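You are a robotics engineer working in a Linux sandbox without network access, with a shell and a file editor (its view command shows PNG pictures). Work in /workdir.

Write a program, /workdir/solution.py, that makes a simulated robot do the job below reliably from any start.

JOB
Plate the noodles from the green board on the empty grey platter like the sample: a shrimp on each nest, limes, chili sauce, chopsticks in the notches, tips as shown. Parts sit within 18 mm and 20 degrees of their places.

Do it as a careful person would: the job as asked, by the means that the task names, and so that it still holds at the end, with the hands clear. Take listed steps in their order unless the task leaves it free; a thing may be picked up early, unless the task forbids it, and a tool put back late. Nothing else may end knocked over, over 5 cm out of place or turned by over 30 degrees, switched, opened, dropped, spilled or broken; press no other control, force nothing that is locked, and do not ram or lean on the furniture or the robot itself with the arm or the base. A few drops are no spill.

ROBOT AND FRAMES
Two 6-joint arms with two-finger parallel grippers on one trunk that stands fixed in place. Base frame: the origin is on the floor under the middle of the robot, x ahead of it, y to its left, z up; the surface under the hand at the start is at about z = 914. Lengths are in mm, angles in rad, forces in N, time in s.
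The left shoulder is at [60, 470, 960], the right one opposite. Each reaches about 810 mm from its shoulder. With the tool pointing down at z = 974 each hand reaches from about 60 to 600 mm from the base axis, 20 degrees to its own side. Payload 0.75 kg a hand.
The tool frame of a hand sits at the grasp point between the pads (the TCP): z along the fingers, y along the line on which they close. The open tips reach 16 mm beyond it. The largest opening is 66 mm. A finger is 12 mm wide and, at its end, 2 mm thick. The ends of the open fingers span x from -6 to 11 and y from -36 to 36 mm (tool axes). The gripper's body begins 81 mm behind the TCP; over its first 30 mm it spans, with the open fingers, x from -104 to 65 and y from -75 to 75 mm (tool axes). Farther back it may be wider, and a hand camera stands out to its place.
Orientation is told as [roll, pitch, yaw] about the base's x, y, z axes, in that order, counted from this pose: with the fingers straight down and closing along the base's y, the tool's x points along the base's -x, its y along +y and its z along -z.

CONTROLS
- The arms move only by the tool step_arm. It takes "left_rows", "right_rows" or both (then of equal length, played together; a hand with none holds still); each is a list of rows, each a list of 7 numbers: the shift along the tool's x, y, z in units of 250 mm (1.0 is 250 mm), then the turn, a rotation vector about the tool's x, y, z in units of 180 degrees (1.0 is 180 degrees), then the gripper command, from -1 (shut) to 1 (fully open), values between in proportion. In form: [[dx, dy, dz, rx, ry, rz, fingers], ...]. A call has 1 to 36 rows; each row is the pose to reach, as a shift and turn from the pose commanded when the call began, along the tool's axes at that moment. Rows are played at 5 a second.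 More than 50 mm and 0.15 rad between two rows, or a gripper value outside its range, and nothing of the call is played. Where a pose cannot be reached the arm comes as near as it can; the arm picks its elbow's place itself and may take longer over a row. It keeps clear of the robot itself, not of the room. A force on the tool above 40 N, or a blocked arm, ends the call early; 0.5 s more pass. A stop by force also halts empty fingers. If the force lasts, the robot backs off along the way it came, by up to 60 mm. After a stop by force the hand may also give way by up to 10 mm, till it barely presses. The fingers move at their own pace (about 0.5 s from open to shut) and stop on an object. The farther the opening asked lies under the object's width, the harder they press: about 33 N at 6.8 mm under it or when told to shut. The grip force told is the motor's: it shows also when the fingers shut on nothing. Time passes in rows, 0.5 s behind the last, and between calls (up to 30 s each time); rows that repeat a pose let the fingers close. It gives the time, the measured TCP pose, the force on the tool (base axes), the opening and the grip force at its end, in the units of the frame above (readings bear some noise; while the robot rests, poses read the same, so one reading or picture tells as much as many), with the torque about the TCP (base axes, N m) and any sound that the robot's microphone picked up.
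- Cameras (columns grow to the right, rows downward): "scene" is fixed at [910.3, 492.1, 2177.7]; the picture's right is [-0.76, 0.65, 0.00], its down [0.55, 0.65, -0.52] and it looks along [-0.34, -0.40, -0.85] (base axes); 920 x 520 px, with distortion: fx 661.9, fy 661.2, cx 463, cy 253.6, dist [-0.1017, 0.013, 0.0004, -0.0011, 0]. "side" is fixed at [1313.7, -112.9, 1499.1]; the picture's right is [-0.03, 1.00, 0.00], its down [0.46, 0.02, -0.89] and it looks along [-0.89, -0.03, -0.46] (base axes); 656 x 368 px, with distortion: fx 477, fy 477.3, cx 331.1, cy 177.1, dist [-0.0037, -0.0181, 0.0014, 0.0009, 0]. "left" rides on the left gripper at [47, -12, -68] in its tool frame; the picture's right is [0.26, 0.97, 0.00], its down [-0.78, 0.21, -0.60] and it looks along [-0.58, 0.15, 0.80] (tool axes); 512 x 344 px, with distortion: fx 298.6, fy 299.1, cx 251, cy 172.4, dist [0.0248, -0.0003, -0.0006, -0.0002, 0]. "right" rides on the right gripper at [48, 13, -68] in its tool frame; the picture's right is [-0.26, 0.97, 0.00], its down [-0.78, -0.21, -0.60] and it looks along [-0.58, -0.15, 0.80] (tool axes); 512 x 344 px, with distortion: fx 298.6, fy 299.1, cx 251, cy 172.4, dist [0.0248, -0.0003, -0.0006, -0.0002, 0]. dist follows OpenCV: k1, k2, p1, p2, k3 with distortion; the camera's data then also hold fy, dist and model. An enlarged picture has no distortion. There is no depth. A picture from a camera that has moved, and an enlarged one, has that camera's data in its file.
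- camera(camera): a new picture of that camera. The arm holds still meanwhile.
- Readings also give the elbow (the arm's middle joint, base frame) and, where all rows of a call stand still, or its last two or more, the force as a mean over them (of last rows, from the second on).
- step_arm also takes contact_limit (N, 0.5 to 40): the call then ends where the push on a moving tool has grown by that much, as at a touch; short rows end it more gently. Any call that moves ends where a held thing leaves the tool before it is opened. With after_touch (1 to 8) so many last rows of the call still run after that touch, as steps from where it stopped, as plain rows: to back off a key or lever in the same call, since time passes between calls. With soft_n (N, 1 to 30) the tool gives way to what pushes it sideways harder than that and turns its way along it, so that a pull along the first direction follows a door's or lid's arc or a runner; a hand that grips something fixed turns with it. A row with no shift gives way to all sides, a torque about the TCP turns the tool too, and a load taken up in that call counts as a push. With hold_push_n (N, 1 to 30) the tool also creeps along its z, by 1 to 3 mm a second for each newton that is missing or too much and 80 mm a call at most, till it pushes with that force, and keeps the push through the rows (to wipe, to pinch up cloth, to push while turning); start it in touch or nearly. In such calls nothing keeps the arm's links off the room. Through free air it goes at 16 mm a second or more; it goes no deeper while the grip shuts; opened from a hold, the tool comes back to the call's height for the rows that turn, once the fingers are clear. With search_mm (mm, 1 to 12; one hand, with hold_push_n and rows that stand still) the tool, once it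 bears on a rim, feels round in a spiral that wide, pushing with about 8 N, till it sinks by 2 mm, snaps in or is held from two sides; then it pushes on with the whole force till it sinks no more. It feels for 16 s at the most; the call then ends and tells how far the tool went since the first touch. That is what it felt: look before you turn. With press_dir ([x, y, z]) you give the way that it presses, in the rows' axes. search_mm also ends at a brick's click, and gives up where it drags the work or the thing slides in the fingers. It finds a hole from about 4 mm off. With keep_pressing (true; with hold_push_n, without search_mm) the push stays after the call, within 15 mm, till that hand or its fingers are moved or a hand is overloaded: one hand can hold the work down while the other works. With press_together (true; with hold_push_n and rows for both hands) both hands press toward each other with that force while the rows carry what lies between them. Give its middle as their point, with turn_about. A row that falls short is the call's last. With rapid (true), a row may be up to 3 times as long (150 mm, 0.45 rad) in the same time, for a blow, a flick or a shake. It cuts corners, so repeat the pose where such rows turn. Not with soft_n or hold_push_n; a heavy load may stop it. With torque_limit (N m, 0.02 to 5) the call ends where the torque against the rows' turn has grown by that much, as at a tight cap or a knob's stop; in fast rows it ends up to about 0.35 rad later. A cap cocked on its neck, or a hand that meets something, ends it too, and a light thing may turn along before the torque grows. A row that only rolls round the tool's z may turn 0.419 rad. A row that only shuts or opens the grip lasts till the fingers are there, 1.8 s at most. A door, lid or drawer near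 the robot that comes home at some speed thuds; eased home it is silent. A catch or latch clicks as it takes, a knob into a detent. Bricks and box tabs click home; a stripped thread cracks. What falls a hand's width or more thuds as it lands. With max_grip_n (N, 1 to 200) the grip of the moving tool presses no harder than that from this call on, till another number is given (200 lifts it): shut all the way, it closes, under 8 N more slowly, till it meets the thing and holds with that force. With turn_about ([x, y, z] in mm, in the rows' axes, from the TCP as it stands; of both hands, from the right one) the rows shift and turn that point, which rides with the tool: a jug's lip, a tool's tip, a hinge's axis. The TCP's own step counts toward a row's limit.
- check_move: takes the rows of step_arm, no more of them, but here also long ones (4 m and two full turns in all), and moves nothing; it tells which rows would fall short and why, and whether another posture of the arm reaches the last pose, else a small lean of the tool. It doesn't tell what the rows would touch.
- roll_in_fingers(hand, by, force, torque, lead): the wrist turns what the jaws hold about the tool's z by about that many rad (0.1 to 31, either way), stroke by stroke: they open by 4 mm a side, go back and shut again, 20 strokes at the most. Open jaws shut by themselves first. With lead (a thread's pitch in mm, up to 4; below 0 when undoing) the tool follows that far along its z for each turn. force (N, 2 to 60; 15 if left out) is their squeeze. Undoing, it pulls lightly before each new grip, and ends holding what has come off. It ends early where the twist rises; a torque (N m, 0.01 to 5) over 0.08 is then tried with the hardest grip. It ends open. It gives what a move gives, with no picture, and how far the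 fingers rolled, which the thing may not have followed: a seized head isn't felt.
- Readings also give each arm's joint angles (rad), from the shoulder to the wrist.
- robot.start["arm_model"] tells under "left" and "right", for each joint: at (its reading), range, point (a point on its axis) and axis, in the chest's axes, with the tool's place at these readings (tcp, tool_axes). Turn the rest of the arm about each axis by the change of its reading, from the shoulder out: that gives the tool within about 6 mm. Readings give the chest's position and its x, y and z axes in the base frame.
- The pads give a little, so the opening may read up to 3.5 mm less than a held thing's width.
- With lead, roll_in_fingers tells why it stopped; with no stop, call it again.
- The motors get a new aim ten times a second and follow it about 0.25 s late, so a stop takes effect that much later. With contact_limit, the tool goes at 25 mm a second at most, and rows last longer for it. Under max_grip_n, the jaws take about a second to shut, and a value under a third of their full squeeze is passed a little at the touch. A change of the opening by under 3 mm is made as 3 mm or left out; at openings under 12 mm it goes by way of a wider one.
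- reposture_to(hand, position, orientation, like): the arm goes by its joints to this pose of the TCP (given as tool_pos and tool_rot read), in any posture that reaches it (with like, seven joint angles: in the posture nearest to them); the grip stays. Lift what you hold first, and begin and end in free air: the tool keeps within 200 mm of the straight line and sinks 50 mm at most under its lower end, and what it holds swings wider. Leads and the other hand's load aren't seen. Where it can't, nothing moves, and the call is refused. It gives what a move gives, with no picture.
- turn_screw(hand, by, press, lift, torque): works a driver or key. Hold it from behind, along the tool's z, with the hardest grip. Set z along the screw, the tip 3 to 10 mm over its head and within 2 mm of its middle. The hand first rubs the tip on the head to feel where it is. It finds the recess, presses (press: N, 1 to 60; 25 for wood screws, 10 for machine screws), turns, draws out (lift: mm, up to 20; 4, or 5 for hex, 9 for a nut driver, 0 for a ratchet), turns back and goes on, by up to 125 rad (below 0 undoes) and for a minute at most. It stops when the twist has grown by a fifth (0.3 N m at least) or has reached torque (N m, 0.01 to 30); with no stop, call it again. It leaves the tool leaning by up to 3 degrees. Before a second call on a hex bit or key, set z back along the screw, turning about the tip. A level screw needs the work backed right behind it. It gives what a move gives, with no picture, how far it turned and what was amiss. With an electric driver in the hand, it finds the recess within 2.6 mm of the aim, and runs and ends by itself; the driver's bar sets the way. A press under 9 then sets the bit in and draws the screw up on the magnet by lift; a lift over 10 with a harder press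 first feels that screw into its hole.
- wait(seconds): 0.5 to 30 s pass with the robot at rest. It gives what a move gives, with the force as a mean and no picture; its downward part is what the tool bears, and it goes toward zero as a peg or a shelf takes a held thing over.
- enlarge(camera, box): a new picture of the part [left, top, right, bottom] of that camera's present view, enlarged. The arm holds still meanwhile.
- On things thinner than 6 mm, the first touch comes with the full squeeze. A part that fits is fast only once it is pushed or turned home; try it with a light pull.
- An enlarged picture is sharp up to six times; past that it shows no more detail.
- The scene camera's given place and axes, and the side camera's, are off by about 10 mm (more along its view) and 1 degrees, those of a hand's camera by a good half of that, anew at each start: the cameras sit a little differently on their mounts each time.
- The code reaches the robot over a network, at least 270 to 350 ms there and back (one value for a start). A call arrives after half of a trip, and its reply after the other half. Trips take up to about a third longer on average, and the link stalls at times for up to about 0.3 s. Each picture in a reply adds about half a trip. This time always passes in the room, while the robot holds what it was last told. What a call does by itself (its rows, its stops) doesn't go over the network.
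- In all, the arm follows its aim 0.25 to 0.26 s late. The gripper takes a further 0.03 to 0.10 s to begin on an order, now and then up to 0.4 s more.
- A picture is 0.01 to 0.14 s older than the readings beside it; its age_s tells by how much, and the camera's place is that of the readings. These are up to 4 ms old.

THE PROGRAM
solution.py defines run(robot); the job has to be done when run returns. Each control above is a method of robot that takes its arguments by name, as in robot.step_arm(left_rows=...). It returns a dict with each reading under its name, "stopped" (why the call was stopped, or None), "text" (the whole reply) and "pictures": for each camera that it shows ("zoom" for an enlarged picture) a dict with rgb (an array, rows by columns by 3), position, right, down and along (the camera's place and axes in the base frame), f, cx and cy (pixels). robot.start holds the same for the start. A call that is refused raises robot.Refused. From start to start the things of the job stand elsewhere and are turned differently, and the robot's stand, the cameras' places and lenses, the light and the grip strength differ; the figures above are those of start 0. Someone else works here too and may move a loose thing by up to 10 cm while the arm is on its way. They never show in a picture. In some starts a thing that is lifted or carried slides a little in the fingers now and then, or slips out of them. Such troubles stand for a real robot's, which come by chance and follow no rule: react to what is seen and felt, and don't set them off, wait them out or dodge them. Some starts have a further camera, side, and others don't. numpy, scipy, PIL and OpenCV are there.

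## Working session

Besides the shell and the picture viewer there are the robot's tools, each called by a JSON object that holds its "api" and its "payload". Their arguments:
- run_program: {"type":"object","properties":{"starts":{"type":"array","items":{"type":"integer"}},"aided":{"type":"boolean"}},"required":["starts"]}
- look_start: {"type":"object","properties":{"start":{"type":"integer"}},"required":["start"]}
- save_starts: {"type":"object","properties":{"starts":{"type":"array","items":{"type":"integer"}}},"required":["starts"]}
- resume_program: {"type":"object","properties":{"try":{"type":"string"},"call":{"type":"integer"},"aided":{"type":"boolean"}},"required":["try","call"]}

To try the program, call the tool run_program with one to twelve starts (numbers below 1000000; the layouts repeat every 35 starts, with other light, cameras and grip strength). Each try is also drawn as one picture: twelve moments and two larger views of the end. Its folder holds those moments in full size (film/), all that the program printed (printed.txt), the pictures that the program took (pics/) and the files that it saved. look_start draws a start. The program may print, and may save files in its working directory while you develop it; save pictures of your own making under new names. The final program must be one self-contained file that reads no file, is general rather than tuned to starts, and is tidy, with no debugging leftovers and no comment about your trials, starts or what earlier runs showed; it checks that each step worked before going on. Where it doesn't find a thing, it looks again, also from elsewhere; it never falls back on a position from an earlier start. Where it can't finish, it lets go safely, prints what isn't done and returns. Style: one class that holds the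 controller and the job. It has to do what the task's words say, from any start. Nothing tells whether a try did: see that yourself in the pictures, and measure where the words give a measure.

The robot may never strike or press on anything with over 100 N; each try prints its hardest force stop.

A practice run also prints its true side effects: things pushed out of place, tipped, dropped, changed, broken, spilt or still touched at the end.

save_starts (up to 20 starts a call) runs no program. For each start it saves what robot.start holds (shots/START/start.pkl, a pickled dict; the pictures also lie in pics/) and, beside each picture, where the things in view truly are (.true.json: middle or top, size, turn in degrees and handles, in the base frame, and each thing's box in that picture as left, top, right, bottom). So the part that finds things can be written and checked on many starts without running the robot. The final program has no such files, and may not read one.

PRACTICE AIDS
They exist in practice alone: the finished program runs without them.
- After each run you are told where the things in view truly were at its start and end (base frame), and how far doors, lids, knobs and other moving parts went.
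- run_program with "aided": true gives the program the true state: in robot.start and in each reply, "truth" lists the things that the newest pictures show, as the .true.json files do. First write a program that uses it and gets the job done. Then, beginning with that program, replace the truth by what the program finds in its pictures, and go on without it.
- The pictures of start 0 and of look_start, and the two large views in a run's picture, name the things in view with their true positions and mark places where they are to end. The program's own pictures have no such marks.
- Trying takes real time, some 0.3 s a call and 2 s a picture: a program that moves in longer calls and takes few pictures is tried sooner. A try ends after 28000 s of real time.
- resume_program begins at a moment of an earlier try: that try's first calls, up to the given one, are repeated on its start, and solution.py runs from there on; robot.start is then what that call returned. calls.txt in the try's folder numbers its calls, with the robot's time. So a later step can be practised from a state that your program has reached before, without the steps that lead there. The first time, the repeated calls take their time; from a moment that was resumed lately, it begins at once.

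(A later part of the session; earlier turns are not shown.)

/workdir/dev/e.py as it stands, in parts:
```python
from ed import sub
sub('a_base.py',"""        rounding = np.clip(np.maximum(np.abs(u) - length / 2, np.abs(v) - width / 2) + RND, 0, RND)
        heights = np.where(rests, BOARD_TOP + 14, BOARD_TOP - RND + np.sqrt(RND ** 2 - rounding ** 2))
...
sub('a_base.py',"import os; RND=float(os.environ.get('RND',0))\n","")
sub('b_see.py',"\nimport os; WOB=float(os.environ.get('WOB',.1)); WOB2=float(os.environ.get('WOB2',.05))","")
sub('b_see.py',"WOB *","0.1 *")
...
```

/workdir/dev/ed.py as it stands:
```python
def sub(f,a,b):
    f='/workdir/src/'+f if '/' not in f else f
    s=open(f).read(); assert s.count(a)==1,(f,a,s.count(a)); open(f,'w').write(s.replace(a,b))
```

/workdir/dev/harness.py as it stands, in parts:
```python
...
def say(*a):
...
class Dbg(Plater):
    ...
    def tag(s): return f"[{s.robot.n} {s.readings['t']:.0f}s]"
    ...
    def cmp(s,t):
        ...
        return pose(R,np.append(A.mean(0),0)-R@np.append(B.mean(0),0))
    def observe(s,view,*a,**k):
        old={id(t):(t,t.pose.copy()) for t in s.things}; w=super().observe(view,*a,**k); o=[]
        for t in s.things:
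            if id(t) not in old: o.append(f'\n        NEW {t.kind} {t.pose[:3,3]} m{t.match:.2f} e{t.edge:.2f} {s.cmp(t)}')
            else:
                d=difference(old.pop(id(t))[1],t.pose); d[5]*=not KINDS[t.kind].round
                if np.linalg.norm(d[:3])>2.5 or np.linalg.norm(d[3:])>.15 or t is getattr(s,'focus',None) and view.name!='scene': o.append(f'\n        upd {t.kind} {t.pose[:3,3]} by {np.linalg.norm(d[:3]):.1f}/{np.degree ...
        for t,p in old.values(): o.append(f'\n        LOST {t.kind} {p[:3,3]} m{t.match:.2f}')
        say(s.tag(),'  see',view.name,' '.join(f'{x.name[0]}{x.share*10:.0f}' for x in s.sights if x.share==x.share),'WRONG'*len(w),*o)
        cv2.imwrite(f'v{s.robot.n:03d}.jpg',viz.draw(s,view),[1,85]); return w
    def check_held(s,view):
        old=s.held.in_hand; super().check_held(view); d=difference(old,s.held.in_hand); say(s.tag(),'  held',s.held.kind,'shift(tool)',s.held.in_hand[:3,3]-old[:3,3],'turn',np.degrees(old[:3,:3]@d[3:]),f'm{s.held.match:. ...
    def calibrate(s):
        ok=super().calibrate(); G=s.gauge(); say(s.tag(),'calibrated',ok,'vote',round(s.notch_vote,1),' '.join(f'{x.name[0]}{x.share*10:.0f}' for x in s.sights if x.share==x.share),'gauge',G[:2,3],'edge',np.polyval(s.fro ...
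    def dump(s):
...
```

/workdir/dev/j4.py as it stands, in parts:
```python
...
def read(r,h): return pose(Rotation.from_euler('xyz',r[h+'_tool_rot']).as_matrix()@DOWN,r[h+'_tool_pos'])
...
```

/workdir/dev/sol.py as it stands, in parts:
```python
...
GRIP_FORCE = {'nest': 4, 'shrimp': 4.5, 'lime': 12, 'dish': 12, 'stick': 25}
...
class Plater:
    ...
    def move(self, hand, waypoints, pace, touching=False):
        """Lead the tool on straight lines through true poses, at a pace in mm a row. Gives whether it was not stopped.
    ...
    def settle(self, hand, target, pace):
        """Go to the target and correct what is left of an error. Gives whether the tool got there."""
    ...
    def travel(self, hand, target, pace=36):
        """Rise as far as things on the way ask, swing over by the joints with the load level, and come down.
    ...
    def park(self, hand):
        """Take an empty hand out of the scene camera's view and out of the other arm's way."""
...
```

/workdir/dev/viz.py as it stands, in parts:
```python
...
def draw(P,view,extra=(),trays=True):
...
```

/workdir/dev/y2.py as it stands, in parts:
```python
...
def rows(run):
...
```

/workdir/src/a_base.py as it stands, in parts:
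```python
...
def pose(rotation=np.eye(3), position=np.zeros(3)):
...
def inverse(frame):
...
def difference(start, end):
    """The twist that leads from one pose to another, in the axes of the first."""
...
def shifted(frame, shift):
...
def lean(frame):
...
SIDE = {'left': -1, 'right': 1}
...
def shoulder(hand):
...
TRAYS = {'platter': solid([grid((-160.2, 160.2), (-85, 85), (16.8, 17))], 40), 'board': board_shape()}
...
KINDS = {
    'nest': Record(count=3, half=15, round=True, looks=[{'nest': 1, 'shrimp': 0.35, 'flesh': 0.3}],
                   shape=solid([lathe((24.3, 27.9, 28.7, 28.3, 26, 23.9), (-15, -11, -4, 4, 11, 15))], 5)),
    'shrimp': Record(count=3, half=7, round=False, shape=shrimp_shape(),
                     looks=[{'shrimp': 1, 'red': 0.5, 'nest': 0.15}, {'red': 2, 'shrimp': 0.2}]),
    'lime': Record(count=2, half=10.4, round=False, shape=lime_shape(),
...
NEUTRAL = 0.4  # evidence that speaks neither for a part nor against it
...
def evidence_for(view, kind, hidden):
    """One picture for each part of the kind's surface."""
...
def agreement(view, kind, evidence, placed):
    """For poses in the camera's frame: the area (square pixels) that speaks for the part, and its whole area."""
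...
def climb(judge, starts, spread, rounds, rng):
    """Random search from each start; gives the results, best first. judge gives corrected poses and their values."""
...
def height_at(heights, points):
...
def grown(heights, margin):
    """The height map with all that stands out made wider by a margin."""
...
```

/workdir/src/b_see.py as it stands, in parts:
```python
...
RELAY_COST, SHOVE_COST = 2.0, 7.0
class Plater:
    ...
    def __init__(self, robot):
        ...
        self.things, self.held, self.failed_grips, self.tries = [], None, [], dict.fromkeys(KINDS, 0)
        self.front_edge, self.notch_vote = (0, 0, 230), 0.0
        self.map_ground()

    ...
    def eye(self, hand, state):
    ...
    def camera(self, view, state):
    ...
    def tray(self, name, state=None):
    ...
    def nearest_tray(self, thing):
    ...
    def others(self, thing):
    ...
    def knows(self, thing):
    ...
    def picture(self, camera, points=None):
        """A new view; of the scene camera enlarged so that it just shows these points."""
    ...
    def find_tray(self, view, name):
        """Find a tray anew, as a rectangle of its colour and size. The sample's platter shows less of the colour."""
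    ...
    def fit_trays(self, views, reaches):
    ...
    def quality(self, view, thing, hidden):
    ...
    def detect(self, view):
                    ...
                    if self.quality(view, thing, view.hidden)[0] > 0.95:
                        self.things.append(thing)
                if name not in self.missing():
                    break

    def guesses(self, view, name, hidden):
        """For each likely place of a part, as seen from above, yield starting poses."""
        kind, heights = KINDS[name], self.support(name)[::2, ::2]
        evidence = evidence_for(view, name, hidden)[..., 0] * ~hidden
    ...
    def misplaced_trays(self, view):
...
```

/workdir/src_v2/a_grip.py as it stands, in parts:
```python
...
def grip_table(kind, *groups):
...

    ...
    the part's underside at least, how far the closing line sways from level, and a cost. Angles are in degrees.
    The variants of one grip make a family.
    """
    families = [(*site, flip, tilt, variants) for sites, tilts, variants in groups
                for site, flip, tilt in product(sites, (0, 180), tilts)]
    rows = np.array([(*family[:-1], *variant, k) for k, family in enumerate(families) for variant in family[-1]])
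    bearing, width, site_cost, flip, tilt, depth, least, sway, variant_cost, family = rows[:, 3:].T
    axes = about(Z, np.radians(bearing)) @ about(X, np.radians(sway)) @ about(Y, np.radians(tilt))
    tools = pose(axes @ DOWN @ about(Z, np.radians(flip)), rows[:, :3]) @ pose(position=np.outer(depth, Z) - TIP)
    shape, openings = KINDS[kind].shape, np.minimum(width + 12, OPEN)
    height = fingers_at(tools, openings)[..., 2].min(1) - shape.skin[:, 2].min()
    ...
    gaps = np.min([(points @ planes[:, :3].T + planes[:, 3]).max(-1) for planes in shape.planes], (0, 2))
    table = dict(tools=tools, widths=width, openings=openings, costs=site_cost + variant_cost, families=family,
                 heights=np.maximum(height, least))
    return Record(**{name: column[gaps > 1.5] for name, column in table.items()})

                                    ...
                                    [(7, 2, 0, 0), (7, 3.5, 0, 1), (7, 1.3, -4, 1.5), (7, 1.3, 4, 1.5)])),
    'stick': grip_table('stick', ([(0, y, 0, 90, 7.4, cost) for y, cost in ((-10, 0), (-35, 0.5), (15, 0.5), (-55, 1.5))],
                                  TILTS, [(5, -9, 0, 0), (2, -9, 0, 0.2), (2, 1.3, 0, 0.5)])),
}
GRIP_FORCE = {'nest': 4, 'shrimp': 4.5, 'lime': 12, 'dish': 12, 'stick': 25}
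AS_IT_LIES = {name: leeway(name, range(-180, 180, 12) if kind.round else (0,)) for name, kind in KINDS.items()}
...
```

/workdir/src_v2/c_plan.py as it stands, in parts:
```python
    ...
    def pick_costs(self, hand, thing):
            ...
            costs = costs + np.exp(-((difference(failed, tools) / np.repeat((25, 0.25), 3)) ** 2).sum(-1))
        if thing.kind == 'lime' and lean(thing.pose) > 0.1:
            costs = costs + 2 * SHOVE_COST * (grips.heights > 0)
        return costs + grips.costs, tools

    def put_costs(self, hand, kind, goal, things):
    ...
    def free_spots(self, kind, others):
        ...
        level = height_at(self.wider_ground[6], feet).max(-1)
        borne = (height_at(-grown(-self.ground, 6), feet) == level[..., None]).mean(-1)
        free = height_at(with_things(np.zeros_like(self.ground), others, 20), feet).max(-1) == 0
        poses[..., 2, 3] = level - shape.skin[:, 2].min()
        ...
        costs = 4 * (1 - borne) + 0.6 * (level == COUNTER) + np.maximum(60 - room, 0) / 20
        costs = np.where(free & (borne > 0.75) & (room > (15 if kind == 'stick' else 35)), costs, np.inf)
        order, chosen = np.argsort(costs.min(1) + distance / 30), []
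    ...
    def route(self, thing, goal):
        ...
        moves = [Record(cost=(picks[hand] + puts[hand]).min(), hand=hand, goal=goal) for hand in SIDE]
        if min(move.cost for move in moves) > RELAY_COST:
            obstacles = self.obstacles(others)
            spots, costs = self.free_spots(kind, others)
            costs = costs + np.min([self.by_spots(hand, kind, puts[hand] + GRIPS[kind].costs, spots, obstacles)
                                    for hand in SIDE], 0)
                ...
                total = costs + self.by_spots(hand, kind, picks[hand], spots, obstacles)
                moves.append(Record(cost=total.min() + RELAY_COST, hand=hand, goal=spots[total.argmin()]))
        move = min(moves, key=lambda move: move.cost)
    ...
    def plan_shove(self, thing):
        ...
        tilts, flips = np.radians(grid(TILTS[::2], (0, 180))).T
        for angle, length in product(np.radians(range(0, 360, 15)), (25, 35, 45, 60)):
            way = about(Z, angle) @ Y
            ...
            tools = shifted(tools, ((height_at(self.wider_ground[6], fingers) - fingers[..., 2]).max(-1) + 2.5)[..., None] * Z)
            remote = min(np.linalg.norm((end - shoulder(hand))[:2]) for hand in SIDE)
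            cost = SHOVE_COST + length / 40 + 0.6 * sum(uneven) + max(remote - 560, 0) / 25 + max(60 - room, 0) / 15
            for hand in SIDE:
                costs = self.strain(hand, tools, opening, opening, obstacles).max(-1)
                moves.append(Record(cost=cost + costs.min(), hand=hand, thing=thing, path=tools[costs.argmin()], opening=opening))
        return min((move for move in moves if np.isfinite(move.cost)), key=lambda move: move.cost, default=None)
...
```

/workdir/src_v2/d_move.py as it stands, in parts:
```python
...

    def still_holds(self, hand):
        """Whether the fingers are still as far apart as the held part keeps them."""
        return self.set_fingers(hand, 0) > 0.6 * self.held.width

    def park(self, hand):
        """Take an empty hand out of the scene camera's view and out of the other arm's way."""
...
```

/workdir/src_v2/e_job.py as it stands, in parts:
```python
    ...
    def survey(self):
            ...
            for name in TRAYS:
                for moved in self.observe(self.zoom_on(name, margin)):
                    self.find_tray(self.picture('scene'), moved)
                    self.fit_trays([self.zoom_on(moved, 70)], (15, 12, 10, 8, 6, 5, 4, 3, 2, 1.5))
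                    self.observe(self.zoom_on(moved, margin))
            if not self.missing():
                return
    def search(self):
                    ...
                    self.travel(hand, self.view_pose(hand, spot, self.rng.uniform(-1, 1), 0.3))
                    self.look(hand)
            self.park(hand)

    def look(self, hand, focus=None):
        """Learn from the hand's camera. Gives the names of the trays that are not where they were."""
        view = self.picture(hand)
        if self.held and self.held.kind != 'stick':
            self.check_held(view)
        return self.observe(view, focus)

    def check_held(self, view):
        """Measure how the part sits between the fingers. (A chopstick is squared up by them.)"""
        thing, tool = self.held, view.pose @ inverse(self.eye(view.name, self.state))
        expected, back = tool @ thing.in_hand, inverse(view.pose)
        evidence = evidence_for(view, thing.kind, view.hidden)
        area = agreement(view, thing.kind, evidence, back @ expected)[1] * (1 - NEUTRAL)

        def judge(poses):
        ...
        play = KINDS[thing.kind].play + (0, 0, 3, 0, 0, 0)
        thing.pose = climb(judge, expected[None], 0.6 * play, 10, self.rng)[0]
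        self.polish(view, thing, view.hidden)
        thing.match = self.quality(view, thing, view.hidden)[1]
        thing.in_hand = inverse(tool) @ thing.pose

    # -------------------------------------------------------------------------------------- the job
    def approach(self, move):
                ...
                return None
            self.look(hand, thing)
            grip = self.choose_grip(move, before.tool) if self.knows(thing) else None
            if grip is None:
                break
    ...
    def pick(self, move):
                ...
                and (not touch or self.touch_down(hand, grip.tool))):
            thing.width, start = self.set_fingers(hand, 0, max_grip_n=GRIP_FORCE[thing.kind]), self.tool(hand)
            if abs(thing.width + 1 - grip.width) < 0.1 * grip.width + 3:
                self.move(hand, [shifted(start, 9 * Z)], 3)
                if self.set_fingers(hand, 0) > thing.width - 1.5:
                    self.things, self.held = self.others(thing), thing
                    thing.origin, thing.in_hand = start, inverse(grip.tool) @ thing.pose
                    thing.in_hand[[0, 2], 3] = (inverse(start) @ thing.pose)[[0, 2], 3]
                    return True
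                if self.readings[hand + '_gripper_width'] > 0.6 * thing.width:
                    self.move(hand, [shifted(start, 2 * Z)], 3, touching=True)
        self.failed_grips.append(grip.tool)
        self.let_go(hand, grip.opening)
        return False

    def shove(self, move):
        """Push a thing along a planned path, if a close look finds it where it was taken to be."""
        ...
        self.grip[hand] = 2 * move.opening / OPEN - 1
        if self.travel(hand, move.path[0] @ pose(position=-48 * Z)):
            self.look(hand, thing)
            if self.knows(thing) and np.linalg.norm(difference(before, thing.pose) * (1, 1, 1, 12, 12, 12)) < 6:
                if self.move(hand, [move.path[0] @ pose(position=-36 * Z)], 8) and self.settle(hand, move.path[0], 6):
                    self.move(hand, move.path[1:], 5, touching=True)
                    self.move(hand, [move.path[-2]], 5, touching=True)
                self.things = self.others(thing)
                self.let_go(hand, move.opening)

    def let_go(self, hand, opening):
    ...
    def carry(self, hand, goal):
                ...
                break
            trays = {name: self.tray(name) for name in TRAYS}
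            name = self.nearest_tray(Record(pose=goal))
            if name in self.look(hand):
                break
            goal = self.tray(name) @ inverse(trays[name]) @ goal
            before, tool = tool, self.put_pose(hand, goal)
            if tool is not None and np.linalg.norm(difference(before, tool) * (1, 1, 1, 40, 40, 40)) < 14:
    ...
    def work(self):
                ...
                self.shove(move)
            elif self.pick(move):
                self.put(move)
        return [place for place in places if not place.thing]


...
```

```bash
cd /workdir/dev; export OMP_NUM_THREADS=1; python - <<'E'
from ed import sub
# ---- looking
sub('e_job.py','''                for moved in self.observe(self.zoom_on(name, margin)):
                    self.find_tray(self.picture('scene'), moved)
                    self.fit_trays([self.zoom_on(moved, 70)], (15, 12, 10, 8, 6, 5, 4, 3, 2, 1.5))
                    self.observe(self.zoom_on(moved, margin))
''','''                view = self.zoom_on(name, margin)
                if name in self.misplaced_trays(view) and self.find_tray(self.picture('scene'), name):
                    view = self.zoom_on(name, margin + 20)
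                    self.fit_trays([view], (15, 12, 10, 8, 6, 5, 4, 3, 2, 1.5))
                for thing in self.things:
                    self.track(view, thing, focus=False)
                self.detect(view)
''')
sub('e_job.py','''                    self.look(hand)
            self.park(hand)
''','''                    view = self.picture(hand)
                    self.misplaced_trays(view)
                    self.detect(view)
            self.park(hand)
''')
sub('e_job.py','''    def look(self, hand, focus=None):
        """Learn from the hand's camera. Gives the names of the trays that are not where they were."""
        view = self.picture(hand)
        if self.held and self.held.kind != 'stick':
            self.check_held(view)
        return self.observe(view, focus)

    def check_held(self, view):
        """Measure how the part sits between the fingers. (A chopstick is squared up by them.)"""
        thing, tool = self.held, view.pose @ inverse(self.eye(view.name, self.state))
        expected, back = tool @ thing.in_hand, inverse(view.pose)
        evidence = evidence_for(view, thing.kind, view.hidden)
        area = agreement(view, thing.kind, evidence, back @ expected)[1] * (1 - NEUTRAL)
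''','''    def look_at(self, hand, thing):
        """Measure a thing with the hand's camera. Gives whether it is still there."""
        view = self.picture(hand)
        self.misplaced_trays(view)
        self.track(view, thing, focus=True)
        return self.knows(thing)

    def check_held(self, view):
        """Measure how the part sits between the fingers. (A chopstick is squared up by them.)"""
        thing, tool = self.held, view.pose @ inverse(self.eye(view.name, self.state))
        thing.pose, back = tool @ thing.in_hand, inverse(view.pose)
        if thing.kind == 'stick':
            return
        evidence = evidence_for(view, thing.kind, view.hidden)
        area = agreement(view, thing.kind, evidence, back @ thing.pose)[1] * (1 - NEUTRAL)
''')
sub('e_job.py','''        thing.pose = climb(judge, expected[None], 0.6 * play, 10, self.rng)[0]
        self.polish(view, thing, view.hidden)
        thing.match = self.quality(view, thing, view.hidden)[1]
        thing.in_hand = inverse(tool) @ thing.pose
''','''        thing.pose = climb(judge, thing.pose[None], 0.6 * play, 10, self.rng)[0]
        thing.in_hand = inverse(tool) @ self.polish(view, thing, view.hidden).pose
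''')
sub('e_job.py','''            self.look(hand, thing)
            grip = self.choose_grip(move, before.tool) if self.knows(thing) else None
''','''            grip = self.choose_grip(move, before.tool) if self.look_at(hand, thing) else None
''')
sub('e_job.py','''        if self.travel(hand, move.path[0] @ pose(position=-48 * Z)):
            self.look(hand, thing)
            if self.knows(thing) and np.linalg.norm(difference(before, thing.pose) * (1, 1, 1, 12, 12, 12)) < 6:
                if self.move(hand, [move.path[0] @ pose(position=-36 * Z)], 8) and self.settle(hand, move.path[0], 6):
                    self.move(hand, move.path[1:], 5, touching=True)
                    self.move(hand, [move.path[-2]], 5, touching=True)
                self.things = self.others(thing)
                self.let_go(hand, move.opening)
''','''        if (self.travel(hand, move.path[0] @ pose(position=-48 * Z)) and self.look_at(hand, thing)
                and np.linalg.norm(difference(before, thing.pose) * (1, 1, 1, 12, 12, 12)) < 6):
            if self.move(hand, [move.path[0] @ pose(position=-36 * Z)], 8) and self.settle(hand, move.path[0], 6):
                self.move(hand, move.path[1:], 5, touching=True)
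                self.move(hand, [move.path[-2]], 5, touching=True)
            self.things = self.others(thing)
            self.let_go(hand, move.opening)
''')
sub('e_job.py','''            trays = {name: self.tray(name) for name in TRAYS}
            name = self.nearest_tray(Record(pose=goal))
            if name in self.look(hand):
                break
            goal = self.tray(name) @ inverse(trays[name]) @ goal
''','''            name, view = self.nearest_tray(Record(pose=goal)), self.picture(hand)
            on_tray = inverse(self.tray(name)) @ goal
            self.check_held(view)
            if name in self.misplaced_trays(view) and name in self.misplaced_trays(self.zoom_on(name, 50)):
                break
            goal = self.tray(name) @ on_tray
''')
sub('e_job.py','''            self.things.append(thing)
        self.let_go(hand, min(thing.width + 11, OPEN))
        self.look(hand, thing)
''','''            self.things.append(thing)
        else:
            self.distrust(thing.kind, thing.grip)
        self.let_go(hand, min(thing.width + 11, OPEN))
        if self.knows(thing):
            self.look_at(hand, thing)
''')
sub('e_job.py','''                    thing.origin, thing.in_hand = start, inverse(grip.tool) @ thing.pose
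''','''                    thing.origin, thing.grip, thing.in_hand = start, grip, inverse(grip.tool) @ thing.pose
''')
sub('e_job.py','''                    self.move(hand, [shifted(start, 2 * Z)], 3, touching=True)
        self.failed_grips''','''                    self.move(hand, [shifted(start, 2 * Z)], 3, touching=True)
            self.distrust(thing.kind, grip)
        self.failed_grips''')
sub('e_job.py','''    def shove(self, move):''','''    def distrust(self, kind, grip):
        """Prefer other ways to hold this kind of part after a grip has slipped."""
        extra = 0.7 * (self.grip_costs[kind] - GRIPS[kind].costs) + 1.5 * (GRIPS[kind].widths == grip.width)
        self.grip_costs[kind] = GRIPS[kind].costs + extra - extra.min()

    def shove(self, move):''')
sub('e_job.py','''            elif self.pick(move):
                self.put(move)
''','''            elif self.pick(move):
                self.put(move)
                self.relays = 0 if move.final else self.relays + 1
''')
sub('b_see.py','''        self.front_edge, self.notch_vote = (0, 0, 230), 0.0
''','''        self.grip_costs, self.relays = {kind: grips.costs for kind, grips in GRIPS.items()}, 0
        self.front_edge, self.notch_vote = (0, 0, 230), 0.0
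''')
# ---- planning
sub('c_plan.py','''        if thing.kind == 'lime' and lean(thing.pose) > 0.1:
            costs = costs + 2 * SHOVE_COST * (grips.heights > 0)
        return costs + grips.costs, tools
''','''        if thing.kind == 'lime':  # tips that are meant to touch the ground need it level under both of them
            ground = height_at(-grown(-self.ground, 2), fingers_at(tools, grips.openings, FINGER_POINTS[:6])).min(-1)
            uneven = (lean(thing.pose) > 0.1) | (ground < thing.pose[2, 3] - KINDS['lime'].half - 2)
            costs = costs + 2 * SHOVE_COST * (uneven & (grips.heights > 0))
        return costs + self.grip_costs[thing.kind], tools
''')
sub('c_plan.py','''        borne = (height_at(-grown(-self.ground, 6), feet) == level[..., None]).mean(-1)
''','''        margin, least = (14, 0.99) if kind == 'lime' else (6, 0.75)
        borne = (height_at(-grown(-self.ground, margin), feet) == level[..., None]).mean(-1)
''')
sub('c_plan.py',"free & (borne > 0.75)","free & (borne > least)")
sub('c_plan.py',"puts[hand] + GRIPS[kind].costs, spots, obstacles)","puts[hand] + self.grip_costs[kind], spots, obstacles)")
sub('c_plan.py','''        if min(move.cost for move in moves) > RELAY_COST:
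''','''        relay_cost = RELAY_COST * (1 + self.relays)
        if min(move.cost for move in moves) > relay_cost:
''')
sub('c_plan.py',"cost=total.min() + RELAY_COST,","cost=total.min() + relay_cost,")
sub('c_plan.py',"(25, 35, 45, 60)):","(15, 25, 35, 45, 60)):")
sub('c_plan.py','''            remote = min(np.linalg.norm((end - shoulder(hand))[:2]) for hand in SIDE)
            cost = SHOVE_COST + length / 40 + 0.6 * sum(uneven) + max(remote - 560, 0) / 25 + max(60 - room, 0) / 15
            for hand in SIDE:
                costs = self.strain(hand, tools, opening, opening, obstacles).max(-1)
''','''            height = height_at(self.ground, end[None])[0] + KINDS[thing.kind].half
            too_high = ((tools @ pose(position=TIP))[..., 2, 3] > np.linspace(middle[2], height, 10) + 3.5).any(-1)
            jams = height > middle[2] and lean(thing.pose) > 0.44
            remote = min(np.linalg.norm((end - shoulder(hand))[:2]) for hand in SIDE)
            cost = SHOVE_COST + length / 40 + 0.6 * sum(uneven) + max(remote - 560, 0) / 25 + max(60 - room, 0) / 15
            for hand in SIDE:
                costs = self.strain(hand, tools, opening, opening, obstacles).max(-1) + 6 * jams + 8 * too_high
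''')
sub('a_grip.py',"GRIP_FORCE = {'nest': 4, 'shrimp': 4.5,","GRIP_FORCE = {'nest': 4.6, 'shrimp': 5,") if "GRIP_FORCE" in open('/workdir/src/a_grip.py').read() else sub('a_base.py',"GRIP_FORCE = {'nest': 4, 'shrimp': 4.5,","GRIP_FORCE = {'nest': 4.6, 'shrimp': 5,")
E
grep -n "def grip_table" -A24 ../src/a_grip.py | head -5; cat k1.py
```

```text
29:def grip_table(kind, *groups):
30-    """The ways to hold a part, as tool poses in its frame, from groups of sites, tilts and variants.
31-
32-    A site is the point between the pads, the bearing of the closing line from y, the width there and a cost. The
33-    tool tilts about the closing line. A variant is how far the tips reach past the site, how high they stay over
# kinematic dry run of the planner on the true layouts
import sys,time,pickle,json; t0=time.time()
from sol import *
np.set_printoptions(linewidth=220,suppress=True,precision=1)
NAME={'noodle nest':'nest','jumbo shrimp':'shrimp','lime wedge':'lime','chili sauce dish':'dish','red chopstick':'stick'}
def layout(s):
    P=Plater(Record(start=pickle.load(open(f'/workdir/shots/{s}/start.pkl','rb')))); T={}
    for c in('scene','side','left','right'):
        try: L=json.load(open(f'/workdir/shots/{s}/pics/000_{c}.true.json'))['things']
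        except FileNotFoundError: continue
        for t in L: T[t['name'],tuple(t['centre'])]=t
    T=list(T.values())
    for n,k in(('oblong platter','platter'),('garnish board','board')):
        t=[t for t in T if t['name']==n][0]; P.state[SLOT[k]]=*t['centre'][:2],np.radians(t['yaw'])
    P.front_edge=(1e-4,-.02,min(P.state[SLOT['board']][0]-190,305)); P.map_ground()
    for t in T:
        if t['name'] in NAME:
            k=NAME[t['name']]; sh=KINDS[k].shape; tilt=t['tilt'] if t['tilt']<90 else abs(t['tilt']-120); R=about(Z,np.radians(t['yaw']+180*(t['tilt']>=90)))
            az=np.linspace(0,2*np.pi,72); C=pose(turn(np.radians(tilt)*np.c_[np.cos(az),np.sin(az),0*az])@R,t['centre']); C=lowered(sh,C,P.ground)
            P.things.append(Record(kind=k,pose=C[C[:,2,3].argmin()]))
    return P
if __name__=='__main__':
 print('import',time.time()-t0,{k:len(g.costs) for k,g in GRIPS.items()})
 for s in map(int,sys.argv[1:]):
    try: P=layout(s)
    except IndexError: print(s,'no truth'); continue
    t0=time.time(); o=[]
    for r in range(30):
        pl=P.places()
        if all(p.thing for p in pl): break
        m=P.next_move(pl)
        if not m: o.append('STUCK '+str([p.kind for p in pl if not p.thing])); break
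        if m.path is not None:
            th=m.thing; d=(m.path[-1]-m.path[0])[:3,3]*(1,1,0); d*=1-7/np.linalg.norm(d); th.pose=levelled(KINDS[th.kind].shape,shifted(th.pose,d),P.ground); o.append(f'{th.kind[:2]}{m.hand[0].upper()}~{m.cost:.0f}{d[:2].round()}t{180-np.degrees(lean(m.path[0])):.0f}'); continue
        g=P.choose_grip(m); th=m.thing; G=inverse(th.pose)@g.tool; tools=m.goal@LEEWAY[th.kind].poses@G
        c=P.strain(m.hand,tools,g.opening,g.width,P.obstacles([t for t in P.things if t is not th]))+LEEWAY[th.kind].costs
        o+=bool(th.kind in('lime',) or m.cost>5.5)*[f"{th.kind[:2]}{m.hand[0].upper()}{'' if m.final else '>'}{m.cost:.0f}[{180-np.degrees(lean(g.tool)):.0f},{180-np.degrees(lean(tools[c.argmin()])):.0f}{'' if th.kind not in('shrimp','lime') else ',w%.0f'%g.width}]"]; th.pose=m.goal
    print(s,len(P.things),r,f'{time.time()-t0:.0f}s',' '.join(o),flush=True)
```

```bash
cd /workdir/dev; export OMP_NUM_THREADS=1; python - <<'E'
from ed import sub
sub('a_grip.py',"def grip_table(kind, *groups):","def grip_table(kind, *groups, spares=(12,)):")
sub('a_grip.py',"    The variants of one grip make a family.\n","    The variants of one grip make a family. A spare is how much wider than the part the fingers open.\n")
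sub('a_grip.py','''    rows = np.array([(*family[:-1], *variant, k) for k, family in enumerate(families) for variant in family[-1]])
    bearing, width, site_cost, flip, tilt, depth, least, sway, variant_cost, family = rows[:, 3:].T
''','''    rows = np.array([(*family[:-1], *variant, spare, k) for k, family in enumerate(families)
                     for variant, spare in product(family[-1], spares)])
    bearing, width, site_cost, flip, tilt, depth, least, sway, variant_cost, spare, family = rows[:, 3:].T
''')
sub('a_grip.py',"np.minimum(width + 12, OPEN)","np.minimum(width + spare, OPEN)")
sub('a_grip.py','''    table = dict(tools=tools, widths=width, openings=openings, costs=site_cost + variant_cost, families=family,
                 heights=np.maximum(height, least))''','''    table = dict(tools=tools, widths=width, openings=openings, families=family, heights=np.maximum(height, least),
                 costs=site_cost + variant_cost + (max(spares) - spare) / 2)''')
sub('a_grip.py','''    'stick': grip_table('stick', ([(0, y, 0, 90, 7.4, cost) for y, cost in ((-10, 0), (-35, 0.5), (15, 0.5), (-55, 1.5))],
                                  TILTS, [(5, -9, 0, 0), (2, -9, 0, 0.2), (2, 1.3, 0, 0.5)])),''','''    'stick': grip_table('stick', ([(0, y, 0, 90, 7.4, cost) for y, cost in zip((-80, -55, -35, -10, 15, 45), (4, 1.5, 0.5, 0, 0.5, 3))],
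                                  TILTS, [(5, -9, 0, 0), (2, -9, 0, 0.2), (2, 1.3, 0, 0.5)]), spares=(12, 7.5)),''')
sub('/workdir/dev/harness.py','''    def observe(s,view,*a,**k):
        old={id(t):(t,t.pose.copy()) for t in s.things}; w=super().observe(view,*a,**k); o=[]
        for t in s.things:
            if id(t) not in old: o.append(f'\\n        NEW {t.kind} {t.pose[:3,3]} m{t.match:.2f} e{t.edge:.2f} {s.cmp(t)}')
            else:
                d=difference(old.pop(id(t))[1],t.pose); d[5]*=not KINDS[t.kind].round
                if np.linalg.norm(d[:3])>2.5 or np.linalg.norm(d[3:])>.15 or t is getattr(s,'focus',None) and view.name!='scene': o.append(f'\\n        upd {t.kind} {t.pose[:3,3]} by {np.linalg.norm(d[:3]):.1f}/{np.degrees(np.linalg.norm(d[3:])):.0f} m{t.match:.2f} e{t.edge:.2f} {s.cmp(t)}')
        for t,p in old.values(): o.append(f'\\n        LOST {t.kind} {p[:3,3]} m{t.match:.2f}')
        say(s.tag(),'  see',view.name,' '.join(f'{x.name[0]}{x.share*10:.0f}' for x in s.sights if x.share==x.share),'WRONG'*len(w),*o)
        cv2.imwrite(f'v{s.robot.n:03d}.jpg',viz.draw(s,view),[1,85]); return w
''','''    def snap(s,view):
        if not hasattr(s.robot,'L'): cv2.imwrite(f'v{s.robot.n:03d}.jpg',viz.draw(s,view),[1,85])
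    def misplaced_trays(s,view):
        w=super().misplaced_trays(view); say(s.tag(),'  see',view.name,' '.join(f'{x.name[0]}{x.share*10:.0f}' for x in s.sights if x.share==x.share),'WRONG'*len(w))
        if s.held: s.snap(view)
        return w
    def track(s,view,t,focus):
        old=t.pose.copy(); super().track(view,t,focus); d=difference(old,t.pose); d[5]*=not KINDS[t.kind].round
        if not s.knows(t): say(f'        LOST {t.kind} {old[:3,3]} m{t.match:.2f}',s.cmp(t))
        elif np.linalg.norm(d[:3])>2.5 or np.linalg.norm(d[3:])>.15 or focus: say(f'        upd {t.kind} {t.pose[:3,3]} by {np.linalg.norm(d[:3]):.1f}/{np.degrees(np.linalg.norm(d[3:])):.0f} m{t.match:.2f} e{t.edge:.2f} {s.cmp(t)}')
        if focus: s.snap(view)
    def detect(s,view):
        n=len(s.things); super().detect(view); s.snap(view)
        for t in s.things[n:]: say(f'        NEW {t.kind} {t.pose[:3,3]} m{t.match:.2f} e{t.edge:.2f} {s.cmp(t)}')
''')
E
./mk.sh; (python k1.py $(seq 0 2 34) > /tmp/a.txt 2>&1 &  python k1.py $(seq 1 2 33) > /tmp/b.txt 2>&1; wait); sort -n /tmp/a.txt /tmp/b.txt | cut -c1-220
```

```text
Still running in the background as job /tmp/bash_jobs.1000/a47ba9c36e5c (pid 8726).
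```

```bash
sort -n /tmp/a.txt /tmp/b.txt | cut -c1-220
```

```text
0 11 19 38s liL>7[17,16,w23] liR0[8,8,w22] liR~14[-39.  23.]t48 liL>6[33,33,w22] liR0[8,8,w22]
import 1.5943541526794434 {'nest': 52, 'dish': 52, 'lime': 360, 'shrimp': 416, 'stick': 936}
import 1.6191613674163818 {'nest': 52, 'dish': 52, 'lime': 360, 'shrimp': 416, 'stick': 936}
1 11 21 38s liL~9[-11.  11.]t0 liR4[25,25,w22] liL~17[52. 30.]t32 liL>8[41,41,w22] liR0[8,8,w22]
2 11 22 33s liL2[33,33,w22] liL~25[42. 42.]t48 liL~16[ 4. 14.]t48 liL~15[ 4. 14.]t32 liL>11[48,48,w52] liR0[8,8,w22]
3 11 17 30s liL1[18,18,w22] liL>8[2,32,w52] liL1[0,0,w52] stL>6[24,24] stL>6[24,24]
4 11 20 45s liR5[32,32,w52] liL~11[-42. -42.]t32 liR2[16,16,w52]
5 11 20 42s liL>10[32,40,w23] liR0[8,8,w22] liL~10[-7. 13.]t0 liL>3[8,8,w22] liR0[8,8,w22] stL6[48,49] stL6[48,49]
6 11 20 33s neL>6[0,0] shL>10[0,0,w44] shR8[40,46,w43] shL>6[0,0,w44] liL>11[16,16,w52] liR9[49,49,w22] liL~13[-34.  -9.]t32 liL>5[25,25,w22] liR2[25,25,w22]
7 11 13 20s liL3[25,25,w22] liL~8[-9. 34.]t0 liL2[18,18,w22] stL>8[0,0] stL8[40,44]
8 no truth
9 11 21 35s liL~8[12. 43.]t0 liL>3[11,11,w22] liR1[11,11,w22] liL~11[-60.   0.]t32 liL>4[16,16,w52] liR0[8,8,w22]
10 11 16 27s liL>4[8,8,w22] liR0[8,8,w22] liR~13[-42.  42.]t48 liL>3[18,18,w22] liR0[11,11,w22]
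11 11 19 38s liR1[25,25,w22] liL~14[-18. -30.]t32 liL~14[-11. -11.]t32 liR~14[-25.   0.]t32 liR2[18,18,w22] stL>6[8,8]
12 11 13 22s liL>3[8,8,w22] liR0[0,0,w52] liL>3[11,11,w22] liR0[8,8,w22] stL6[48,51] stL6[48,49]
13 11 17 23s liL>4[11,11,w22] liR1[11,11,w22] liL>5[12,16,w52] liR0[11,11,w22] stL>6[0,0]
14 11 20 38s neL>6[0,0] shL>10[0,0,w44] shR7[40,46,w43] shL>6[0,0,w44] liL~9[16. 58.]t16 liL>10[0,0,w52] liR9[41,41,w22] liL>6[3,16,w23] liR2[25,25,w22]
15 11 19 40s liL>3[8,8,w22] liR0[8,8,w22] liL>3[11,11,w22] liR0[8,8,w22]
16 no truth
17 11 20 41s liR2[33,33,w22] liR~12[  0. -45.]t32 liR3[16,16,w52]
18 11 17 30s liL~8[ -6. -24.]t0 liL1[18,18,w22] liL~9[-32. -32.]t16 liL>5[18,18,w22] liR1[25,25,w22] stL>6[0,0] stL>6[0,0]
19 no truth
20 11 20 36s liL>3[8,8,w22] liR0[8,8,w22] liL>3[8,8,w52] liR0[8,8,w22] stL>6[0,0]
21 11 19 38s liL>3[8,8,w22] liR0[8,8,w22] liL>5[25,25,w22] liR0[8,8,w22]
22 11 19 32s liL2[33,33,w22] liL>4[18,18,w22] liR0[8,8,w22]
23 11 20 48s liL>4[0,0,w52] liR1[18,18,w22] liL~21[18. 30.]t32 liL>7[40,40,w52] liR0[8,8,w22]
24 11 19 39s liL~9[ 9. 34.]t16 liL>8[11,11,w22] liR5[33,33,w22] liL>7[6,16,w23] liR1[18,18,w22]
25 11 19 46s shL>6[8,8,w44] liL>4[0,0,w52] liR2[25,25,w22] liL>3[18,18,w22] liR1[18,18,w22]
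26 11 15 26s neL>7[0,0] shL>13[14,16,w43] shR10[32,44,w43] shL6[48,48,w44] liL5[12,48,w52] liL4[32,32,w52]
27 11 18 32s liL>3[8,8,w22] liR0[11,11,w22] liL~8[ 9. 34.]t16 liL>3[8,8,w52] liR0[8,8,w22] stL6[48,49] stL6[48,49]
28 11 17 38s liR3[32,32,w52] liL2[33,33,w22]
29 11 22 47s liL~10[-11. -11.]t0 liL>3[11,11,w22] liR0[11,11,w22] liL~13[-42. -42.]t32 liL>7[33,33,w22] liR0[8,8,w22] stL>6[0,0]
30 11 15 23s liL>3[8,8,w22] liR0[8,8,w22] liL>3[11,11,w22] liR0[8,8,w22] stL>7[0,0] stL>6[0,0]
31 11 22 42s shL>6[14,48,w44] liR>9[49,49,w22] liR0[8,8,w22] liL~11[18. 30.]t16 liL>4[24,24,w52] liR0[8,8,w22]
32 no truth
34 11 22 46s liL>3[11,11,w22] liR0[8,8,w22] liL~13[ 7. 13.]t32 liL>7[40,40,w52] liR0[8,8,w22]
```

```bash
cd /workdir/runs; grep -n -E "MOVE lime|PICK FAILED|WRONG" 023_start219/dbg.txt | cut -c1-150; awk '/^\[(29[0-9]|3[0-4][0-9]) /' 023_start219/dbg.txt | cut -c1-150 | head -70
```

```text
234:[187 448s]   see left p1 b10 WRONG
326:[257 597s] MOVE lime left relay cost 3.3 [452.7  94.5 934.4] lean 0 -> [405.    0.  924.4] err [-0.5 -0.8  0.4] yaw 1 tilt 0/0
354:[278 645s] MOVE lime right final cost 0.3 [402.6  -1.2 924.4] lean 0 -> [ 477.7 -163.8  930.4] err [-0.1 -1.8  0.4] yaw 0 tilt 0/0
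379:[297 689s] MOVE lime left shove cost 11.2 [590.4 116.4 931.1] lean 20 -> [516.5 127.3 941.2] err [-0.7  0.9  0.1] yaw 4 tilt 20/20
394:[308 720s] MOVE lime left relay cost 3.9 [536.9 110.5 934.4] lean 0 -> [405.   30.  924.4] err [-0.  -1.   0.4] yaw 0 tilt 0/0
412:[322 753s] PICK FAILED
414:[324 759s]   see scene p10 b3 WRONG
420:[328 759s] MOVE lime left relay cost 3.9 [522.5 131.7 934.4] lean 0 -> [405.   30.  924.4] err [ 0.8 -5.3  0.4] yaw 0 tilt 0/0
435:[339 790s] PICK FAILED
437:[341 797s]   see scene p10 b2 WRONG
443:[345 797s] MOVE lime left relay cost 3.9 [509.1 148.7 934.4] lean 0 -> [375.   30.  924.4] err [ 2.5 -4.6  0.4] yaw -1 tilt 0/0
469:[366 858s] MOVE lime right final cost 0.5 [375.6  31.6 924.4] lean 0 -> [ 416.9 -126.8  930.4] err [ 0.4 -0.   0.4] yaw 0 tilt 0/0
[290 678s]    move r 6 to [ 485.9 -164.   951. ] err [0.3 1.2 0.2] 0.3 up -1.4 w 19.8 10.0   
[291 679s]    move r 3 to [ 485.9 -164.   944. ] err [0.6 1.2 3.6] 0.3 up 0.6 w 19.8 9.1   
[292 680s]    fingers 31.1 -> 30.7 0.0 
[293 682s]    move r 10 to [ 485.  -152.6  996.3] err [0.5 0.5 0.5] 0.4 up -1.8 w 30.7 0.1   
[294 682s]   see right p9  
[295 689s]    move r 42 to [ 250. -700. 1140.] err [-0.7 -0.   1.8] 0.3 up 0.5 w 30.7 0.0   
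[296 689s]   see scene p10 b10 
[297 689s]   see scene p10 b10 
[297 689s] PLACES xxxxxxx---- missing [] real 687s
[297 689s] MOVE lime left shove cost 11.2 [590.4 116.4 931.1] lean 20 -> [516.5 127.3 941.2] err [-0.7  0.9  0.1] yaw 4 tilt 20/20
[298 700s]    move l 36 to [583.5 152.7 981.9] err [-0.7 -2.1 -1.9] 0.3 up -1.3 w 63.4 0.0   
[299 700s]   see left b10  
[300 702s]    move l 8 to [583.5 146.4 971.7] err [ 0.5  1.8 -1.1] 0.2 up 1.1 w 63.4 0.0   
[301 705s]    move l 6 to [583.5 127.3 941.2] err [0.8 0.7 0.3] 0.2 up -1.6 w 63.4 0.1   
[302 709s]    move l 5 to [516.5 127.3 941.2] err [0.6 1.4 0.9] 0.3 up -0.0 w 63.4 0.1   
[303 710s]    move l 5 to [523.9 127.3 941.2] err [-1.   0.5  0.9] 0.4 up -1.2 w 63.4 0.0   
[304 712s]    fingers 63.0 -> 63.4 0.0 
[305 714s]    move l 10 to [522.9 154.2 984.6] err [-0.3  1.6 -0.5] 0.2 up -2.9 w 63.4 0.0   
[306 720s]    move l 42 to [ 250.  700. 1140.] err [ 0.3 -0.4  0.5] 0.6 up -0.5 w 63.4 0.1   
[307 720s]   see scene p10 b10  
[308 720s]   see scene p9 b10 
[308 720s] PLACES xxxxxxx---- missing [] real 714s
[308 720s] MOVE lime left relay cost 3.9 [536.9 110.5 934.4] lean 0 -> [405.   30.  924.4] err [-0.  -1.   0.4] yaw 0 tilt 0/0
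[308 720s]   grip w52.0 tilt 16 at [534.3 111.2 942.8]
[309 731s]    move l 36 to [521.4 114.4 989. ] err [-0.8 -3.   1.2] 0.2 up -1.8 w 63.4 0.0   
[310 731s]   see left b10  
[310 731s]   grip w52.0 tilt 16 at [534.4 111.7 942.8]
[311 733s]    move l 8 to [524.8 114.1 977.4] err [-0.2  1.5  2. ] 0.2 up 1.8 w 63.4 0.1   
[312 735s]    move l 6 to [534.4 111.7 944.8] err [-0.9  1.3  0.4] 0.3 up 1.4 w 63.4 0.0   
[313 736s]    move l 6 to [534.4 111.7 944.8] err [-0.6  1.1 -1.4] 0.1 up -1.3 w 63.4 0.1   
[314 737s]    move l 6 to [534.4 111.7 944.8] err [ 0.8 -0.4 -0.1] 0.0 up -1.4 w 63.4 0.1   
[315 738s]    move l 3 to [534.4 111.7 941.8] err [ 0.6 -0.5  3.7] 0.0 up 0.3 w 63.4 0.0   
[316 740s]    move l 3 to [534.4 111.7 940.8] err [ 0.5 -0.5  4.9] 0.0 up 0.6 w 63.4 0.1   
[317 741s]    move l 3 to [534.4 111.7 939.8] err [ 0.4 -0.5  4.2] 0.0 up 0.2 w 63.4 0.1   
[318 742s]    move l 3 to [534.4 111.7 938.8] err [ 0.2 -0.5  3.6] 0.2 up 1.9 w 63.4 0.1   
[319 744s]    move l 3 to [534.4 111.7 937.8] err [ 0.5 -0.5  4.5] 0.6 up 5.4 w 63.4 0.0   
[320 749s]    fingers 0 -> 0.0 1.6 
[321 751s]    fingers 64.0 -> 63.7 0.0 
[322 753s]    move l 10 to [517.2 108.6 990.6] err [ 1.  -0.6 -1.3] 0.2 up -2.5 w 64.0 0.1   
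[322 753s] PICK FAILED
[323 759s]    move l 42 to [ 250.  700. 1140.] err [-1.1  0.1  0.7] 0.4 up 0.1 w 64.0 0.0   
[324 759s]   see scene p10 b3 WRONG
[327 759s]   see scene p10 b10  
[328 759s]   see scene p10 b10  
[328 759s] PLACES xxxxxxx---- missing [] real 756s
[328 759s] MOVE lime left relay cost 3.9 [522.5 131.7 934.4] lean 0 -> [405.   30.  924.4] err [ 0.8 -5.3  0.4] yaw 0 tilt 0/0
[328 759s]   grip w52.0 tilt 8 at [522.1 131.8 942.2]
[329 772s]    move l 36 to [515.6 133.3 989.8] err [-1.3 -0.7  0.2] 0.2 up -0.2 w 64.0 0.0   
[330 772s]   see left b10  
[330 772s]   grip w52.0 tilt 8 at [522.1 132.2 942.2]
[331 774s]    move l 8 to [517.3 133.3 977.9] err [2.1 2.4 2.5] 0.2 up 1.8 w 64.0 0.1   
[332 776s]    move l 6 to [522.1 132.2 944.2] err [0.  0.3 1. ] 0.2 up 2.7 w 64.0 0.1   
[333 778s]    move l 3 to [522.1 132.2 941.2] err [ 0.1 -0.5  1. ] 0.3 up 2.5 w 64.0 0.0   
[334 779s]    move l 3 to [522.1 132.2 940.2] err [ 0.2 -0.3  1.8] 0.3 up 0.7 w 64.0 0.1   
[335 780s]    move l 3 to [522.1 132.2 939.2] err [1.1 0.2 3. ] 0.5 up 0.6 w 64.0 0.1   
[336 781s]    move l 3 to [522.1 132.2 938.2] err [1.  0.2 3.8] 0.5 up 5.4 w 64.0 0.1   
[337 787s]    fingers 0 -> 0.0 0.9 
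[338 788s]    fingers 64.0 -> 63.7 0.0 
[339 790s]    move l 10 to [511.6 127.1 991.5] err [ 0.8 -0.3  3.2] 0.4 up -2.1 w 64.0 0.1   
[339 790s] PICK FAILED
[340 797s]    move l 42 to [ 250.  700. 1140.] err [ 0.2 -0.7  0.6] 0.2 up -0.0 w 64.0 0.1   
[341 797s]   see scene p10 b2 WRONG
[344 797s]   see scene p10 b10  
[345 797s]   see scene p10 b10  
[345 797s] PLACES xxxxxxx---- missing [] real 793s
[345 797s] MOVE lime left relay cost 3.9 [509.1 148.7 934.4] lean 0 -> [375.   30.  924.4] err [ 2.5 -4.6  0.4] yaw -1 tilt 0/0
[345 797s]   grip w52.0 tilt 0 at [505.3 149.2 941.3]
[347 818s]    move l 36 to [505.3 149.2 989.3] err [-0.2 -1.9  0.7] 0.5 up -0.5 w 64.0 0.0   
[348 818s]   see left b9  
[348 818s]   grip w52.0 tilt 0 at [503.6 150.6 941.3]
```

```bash
cd /workdir/dev; export OMP_NUM_THREADS=1; python - <<'E'
from ed import sub
sub('c_plan.py','''        if thing.kind == 'lime':  # tips that are meant to touch the ground need it level under both of them
            ground = height_at(-grown(-self.ground, 2), fingers_at(tools, grips.openings, FINGER_POINTS[:6])).min(-1)
            uneven = (lean(thing.pose) > 0.1) | (ground < thing.pose[2, 3] - KINDS['lime'].half - 2)
''','''        if thing.kind == 'lime':  # tips that are meant to slide on the ground must neither miss it nor meet a step
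            wide, narrow = (fingers_at(tools, gap, FINGER_POINTS[:6]) for gap in (grips.openings, grips.widths - 4))
            wide = wide[..., 2] - height_at(-grown(-self.ground, 2), wide)
            narrow = narrow[..., 2] - height_at(self.ground, narrow)
            uneven = (lean(thing.pose) > 0.1) | (wide.min(-1) > 3) | ((wide > 7) & (narrow < 2.5)).any(-1)
''')
sub('d_move.py','''        return self.set_fingers(hand, 0) > 0.6 * self.held.width
''','''        return self.readings[hand + '_gripper_width'] > max(0.6 * thing.width, thing.shut + 2)
''')
sub('d_move.py','''    def still_holds(self, hand):
        """Whether the fingers are still as far apart as the held part keeps them."""''','''    def pinches(self, hand, thing):
        """Whether the fingers are still as far apart as the thing keeps them."""''')
sub('d_move.py','''    def park(self, hand):''','''    def still_holds(self, hand):
        self.set_fingers(hand, self.held.shut)
        return self.pinches(hand, self.held)

    def park(self, hand):''')
sub('e_job.py','''            thing.width, start = self.set_fingers(hand, 0, max_grip_n=GRIP_FORCE[thing.kind]), self.tool(hand)
''','''            thing.shut = 0.68 * grip.width * (thing.kind == 'lime')  # if it slips, the tips are not to sweep the ground
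            thing.width, start = self.set_fingers(hand, thing.shut, max_grip_n=GRIP_FORCE[thing.kind]), self.tool(hand)
''')
sub('e_job.py','''            if abs(thing.width + 1 - grip.width) < 0.1 * grip.width + 3:
''','''            if abs(thing.width + 1 - grip.width) < 0.1 * grip.width + 3 and self.pinches(hand, thing):
''')
sub('e_job.py',"if self.set_fingers(hand, 0) > thing.width - 1.5:","if self.set_fingers(hand, thing.shut) > thing.width - 1.5:")
sub('e_job.py','''                if self.readings[hand + '_gripper_width'] > 0.6 * thing.width:
                    self.move(hand, [shifted(start''','''                if self.pinches(hand, thing):
                    self.move(hand, [shifted(start''')
sub('e_job.py','''        if self.readings[hand + '_gripper_width'] > 0.6 * thing.width:
''','''        if self.pinches(hand, thing):
''')
E
./mk.sh; (timeout 280 python k1.py 0 1 2 4 6 10 11 > /tmp/a.txt 2>&1 &  timeout 280 python k1.py 17 23 24 27 29 31 34 > /tmp/b.txt 2>&1; wait); sort -n /tmp/a.txt /tmp/b.txt | cut -c1-220
```

```text
0 11 18 35s liL>7[17,16,w23] liR0[8,8,w22] liL>7[40,40,w52] liR1[18,18,w22]
import 1.4211854934692383 {'nest': 52, 'dish': 52, 'lime': 360, 'shrimp': 416, 'stick': 936}
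import 1.460536241531372 {'nest': 52, 'dish': 52, 'lime': 360, 'shrimp': 416, 'stick': 936}
1 11 19 33s liL8[48,48,w52] liL~9[-11.  11.]t0 liR4[25,25,w22]
2 11 22 27s liL2[33,33,w22] liL~25[42. 42.]t48 liL~16[ 4. 14.]t48 liL~15[ 4. 14.]t32 liL>11[48,48,w52] liR0[8,8,w22]
4 11 21 40s liL>3[18,18,w22] liR0[8,8,w22] liL~11[-42. -42.]t32 liR2[16,16,w52]
6 11 19 25s neL>6[0,0] shL>10[0,0,w44] shR8[40,46,w43] shL>6[0,0,w44] liL>11[16,16,w52] liR9[49,49,w22] liL>6[33,33,w22] liR2[25,25,w22]
10 11 15 25s liL>4[8,8,w22] liR0[8,8,w22] liL>6[33,33,w22] liR0[11,11,w22]
11 11 19 31s liR1[25,25,w22] liL~14[-18. -30.]t32 liL~14[-11. -11.]t32 liR~14[-25.   0.]t32 liR2[18,18,w22] stL>6[8,8]
17 11 19 38s liR2[33,33,w22] liR3[24,24,w52]
23 11 20 41s liL>4[0,0,w52] liR1[18,18,w22] liL~21[18. 30.]t32 liL>7[40,40,w52] liR0[8,8,w22]
24 11 18 32s liL>8[18,18,w22] liR5[33,33,w22] liL>7[6,16,w23] liR1[18,18,w22]
27 11 17 24s liL>3[8,8,w22] liR0[11,11,w22] liL>3[8,8,w52] liR0[8,8,w22] stL6[48,49] stL6[48,49]
29 11 20 39s liR>7[40,40,w52] liR0[8,8,w22] liL~10[-11. -11.]t0 liL1[18,18,w22] stL>6[0,0]
31 11 22 39s shL>6[14,48,w44] liL>6[32,32,w52] liR0[8,8,w22] liL~11[18. 30.]t16 liL>4[24,24,w52] liR0[8,8,w22]
34 11 22 38s liL>3[11,11,w22] liR0[8,8,w22] liL~13[ 7. 13.]t32 liL>7[40,40,w52] liR0[8,8,w22]
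```

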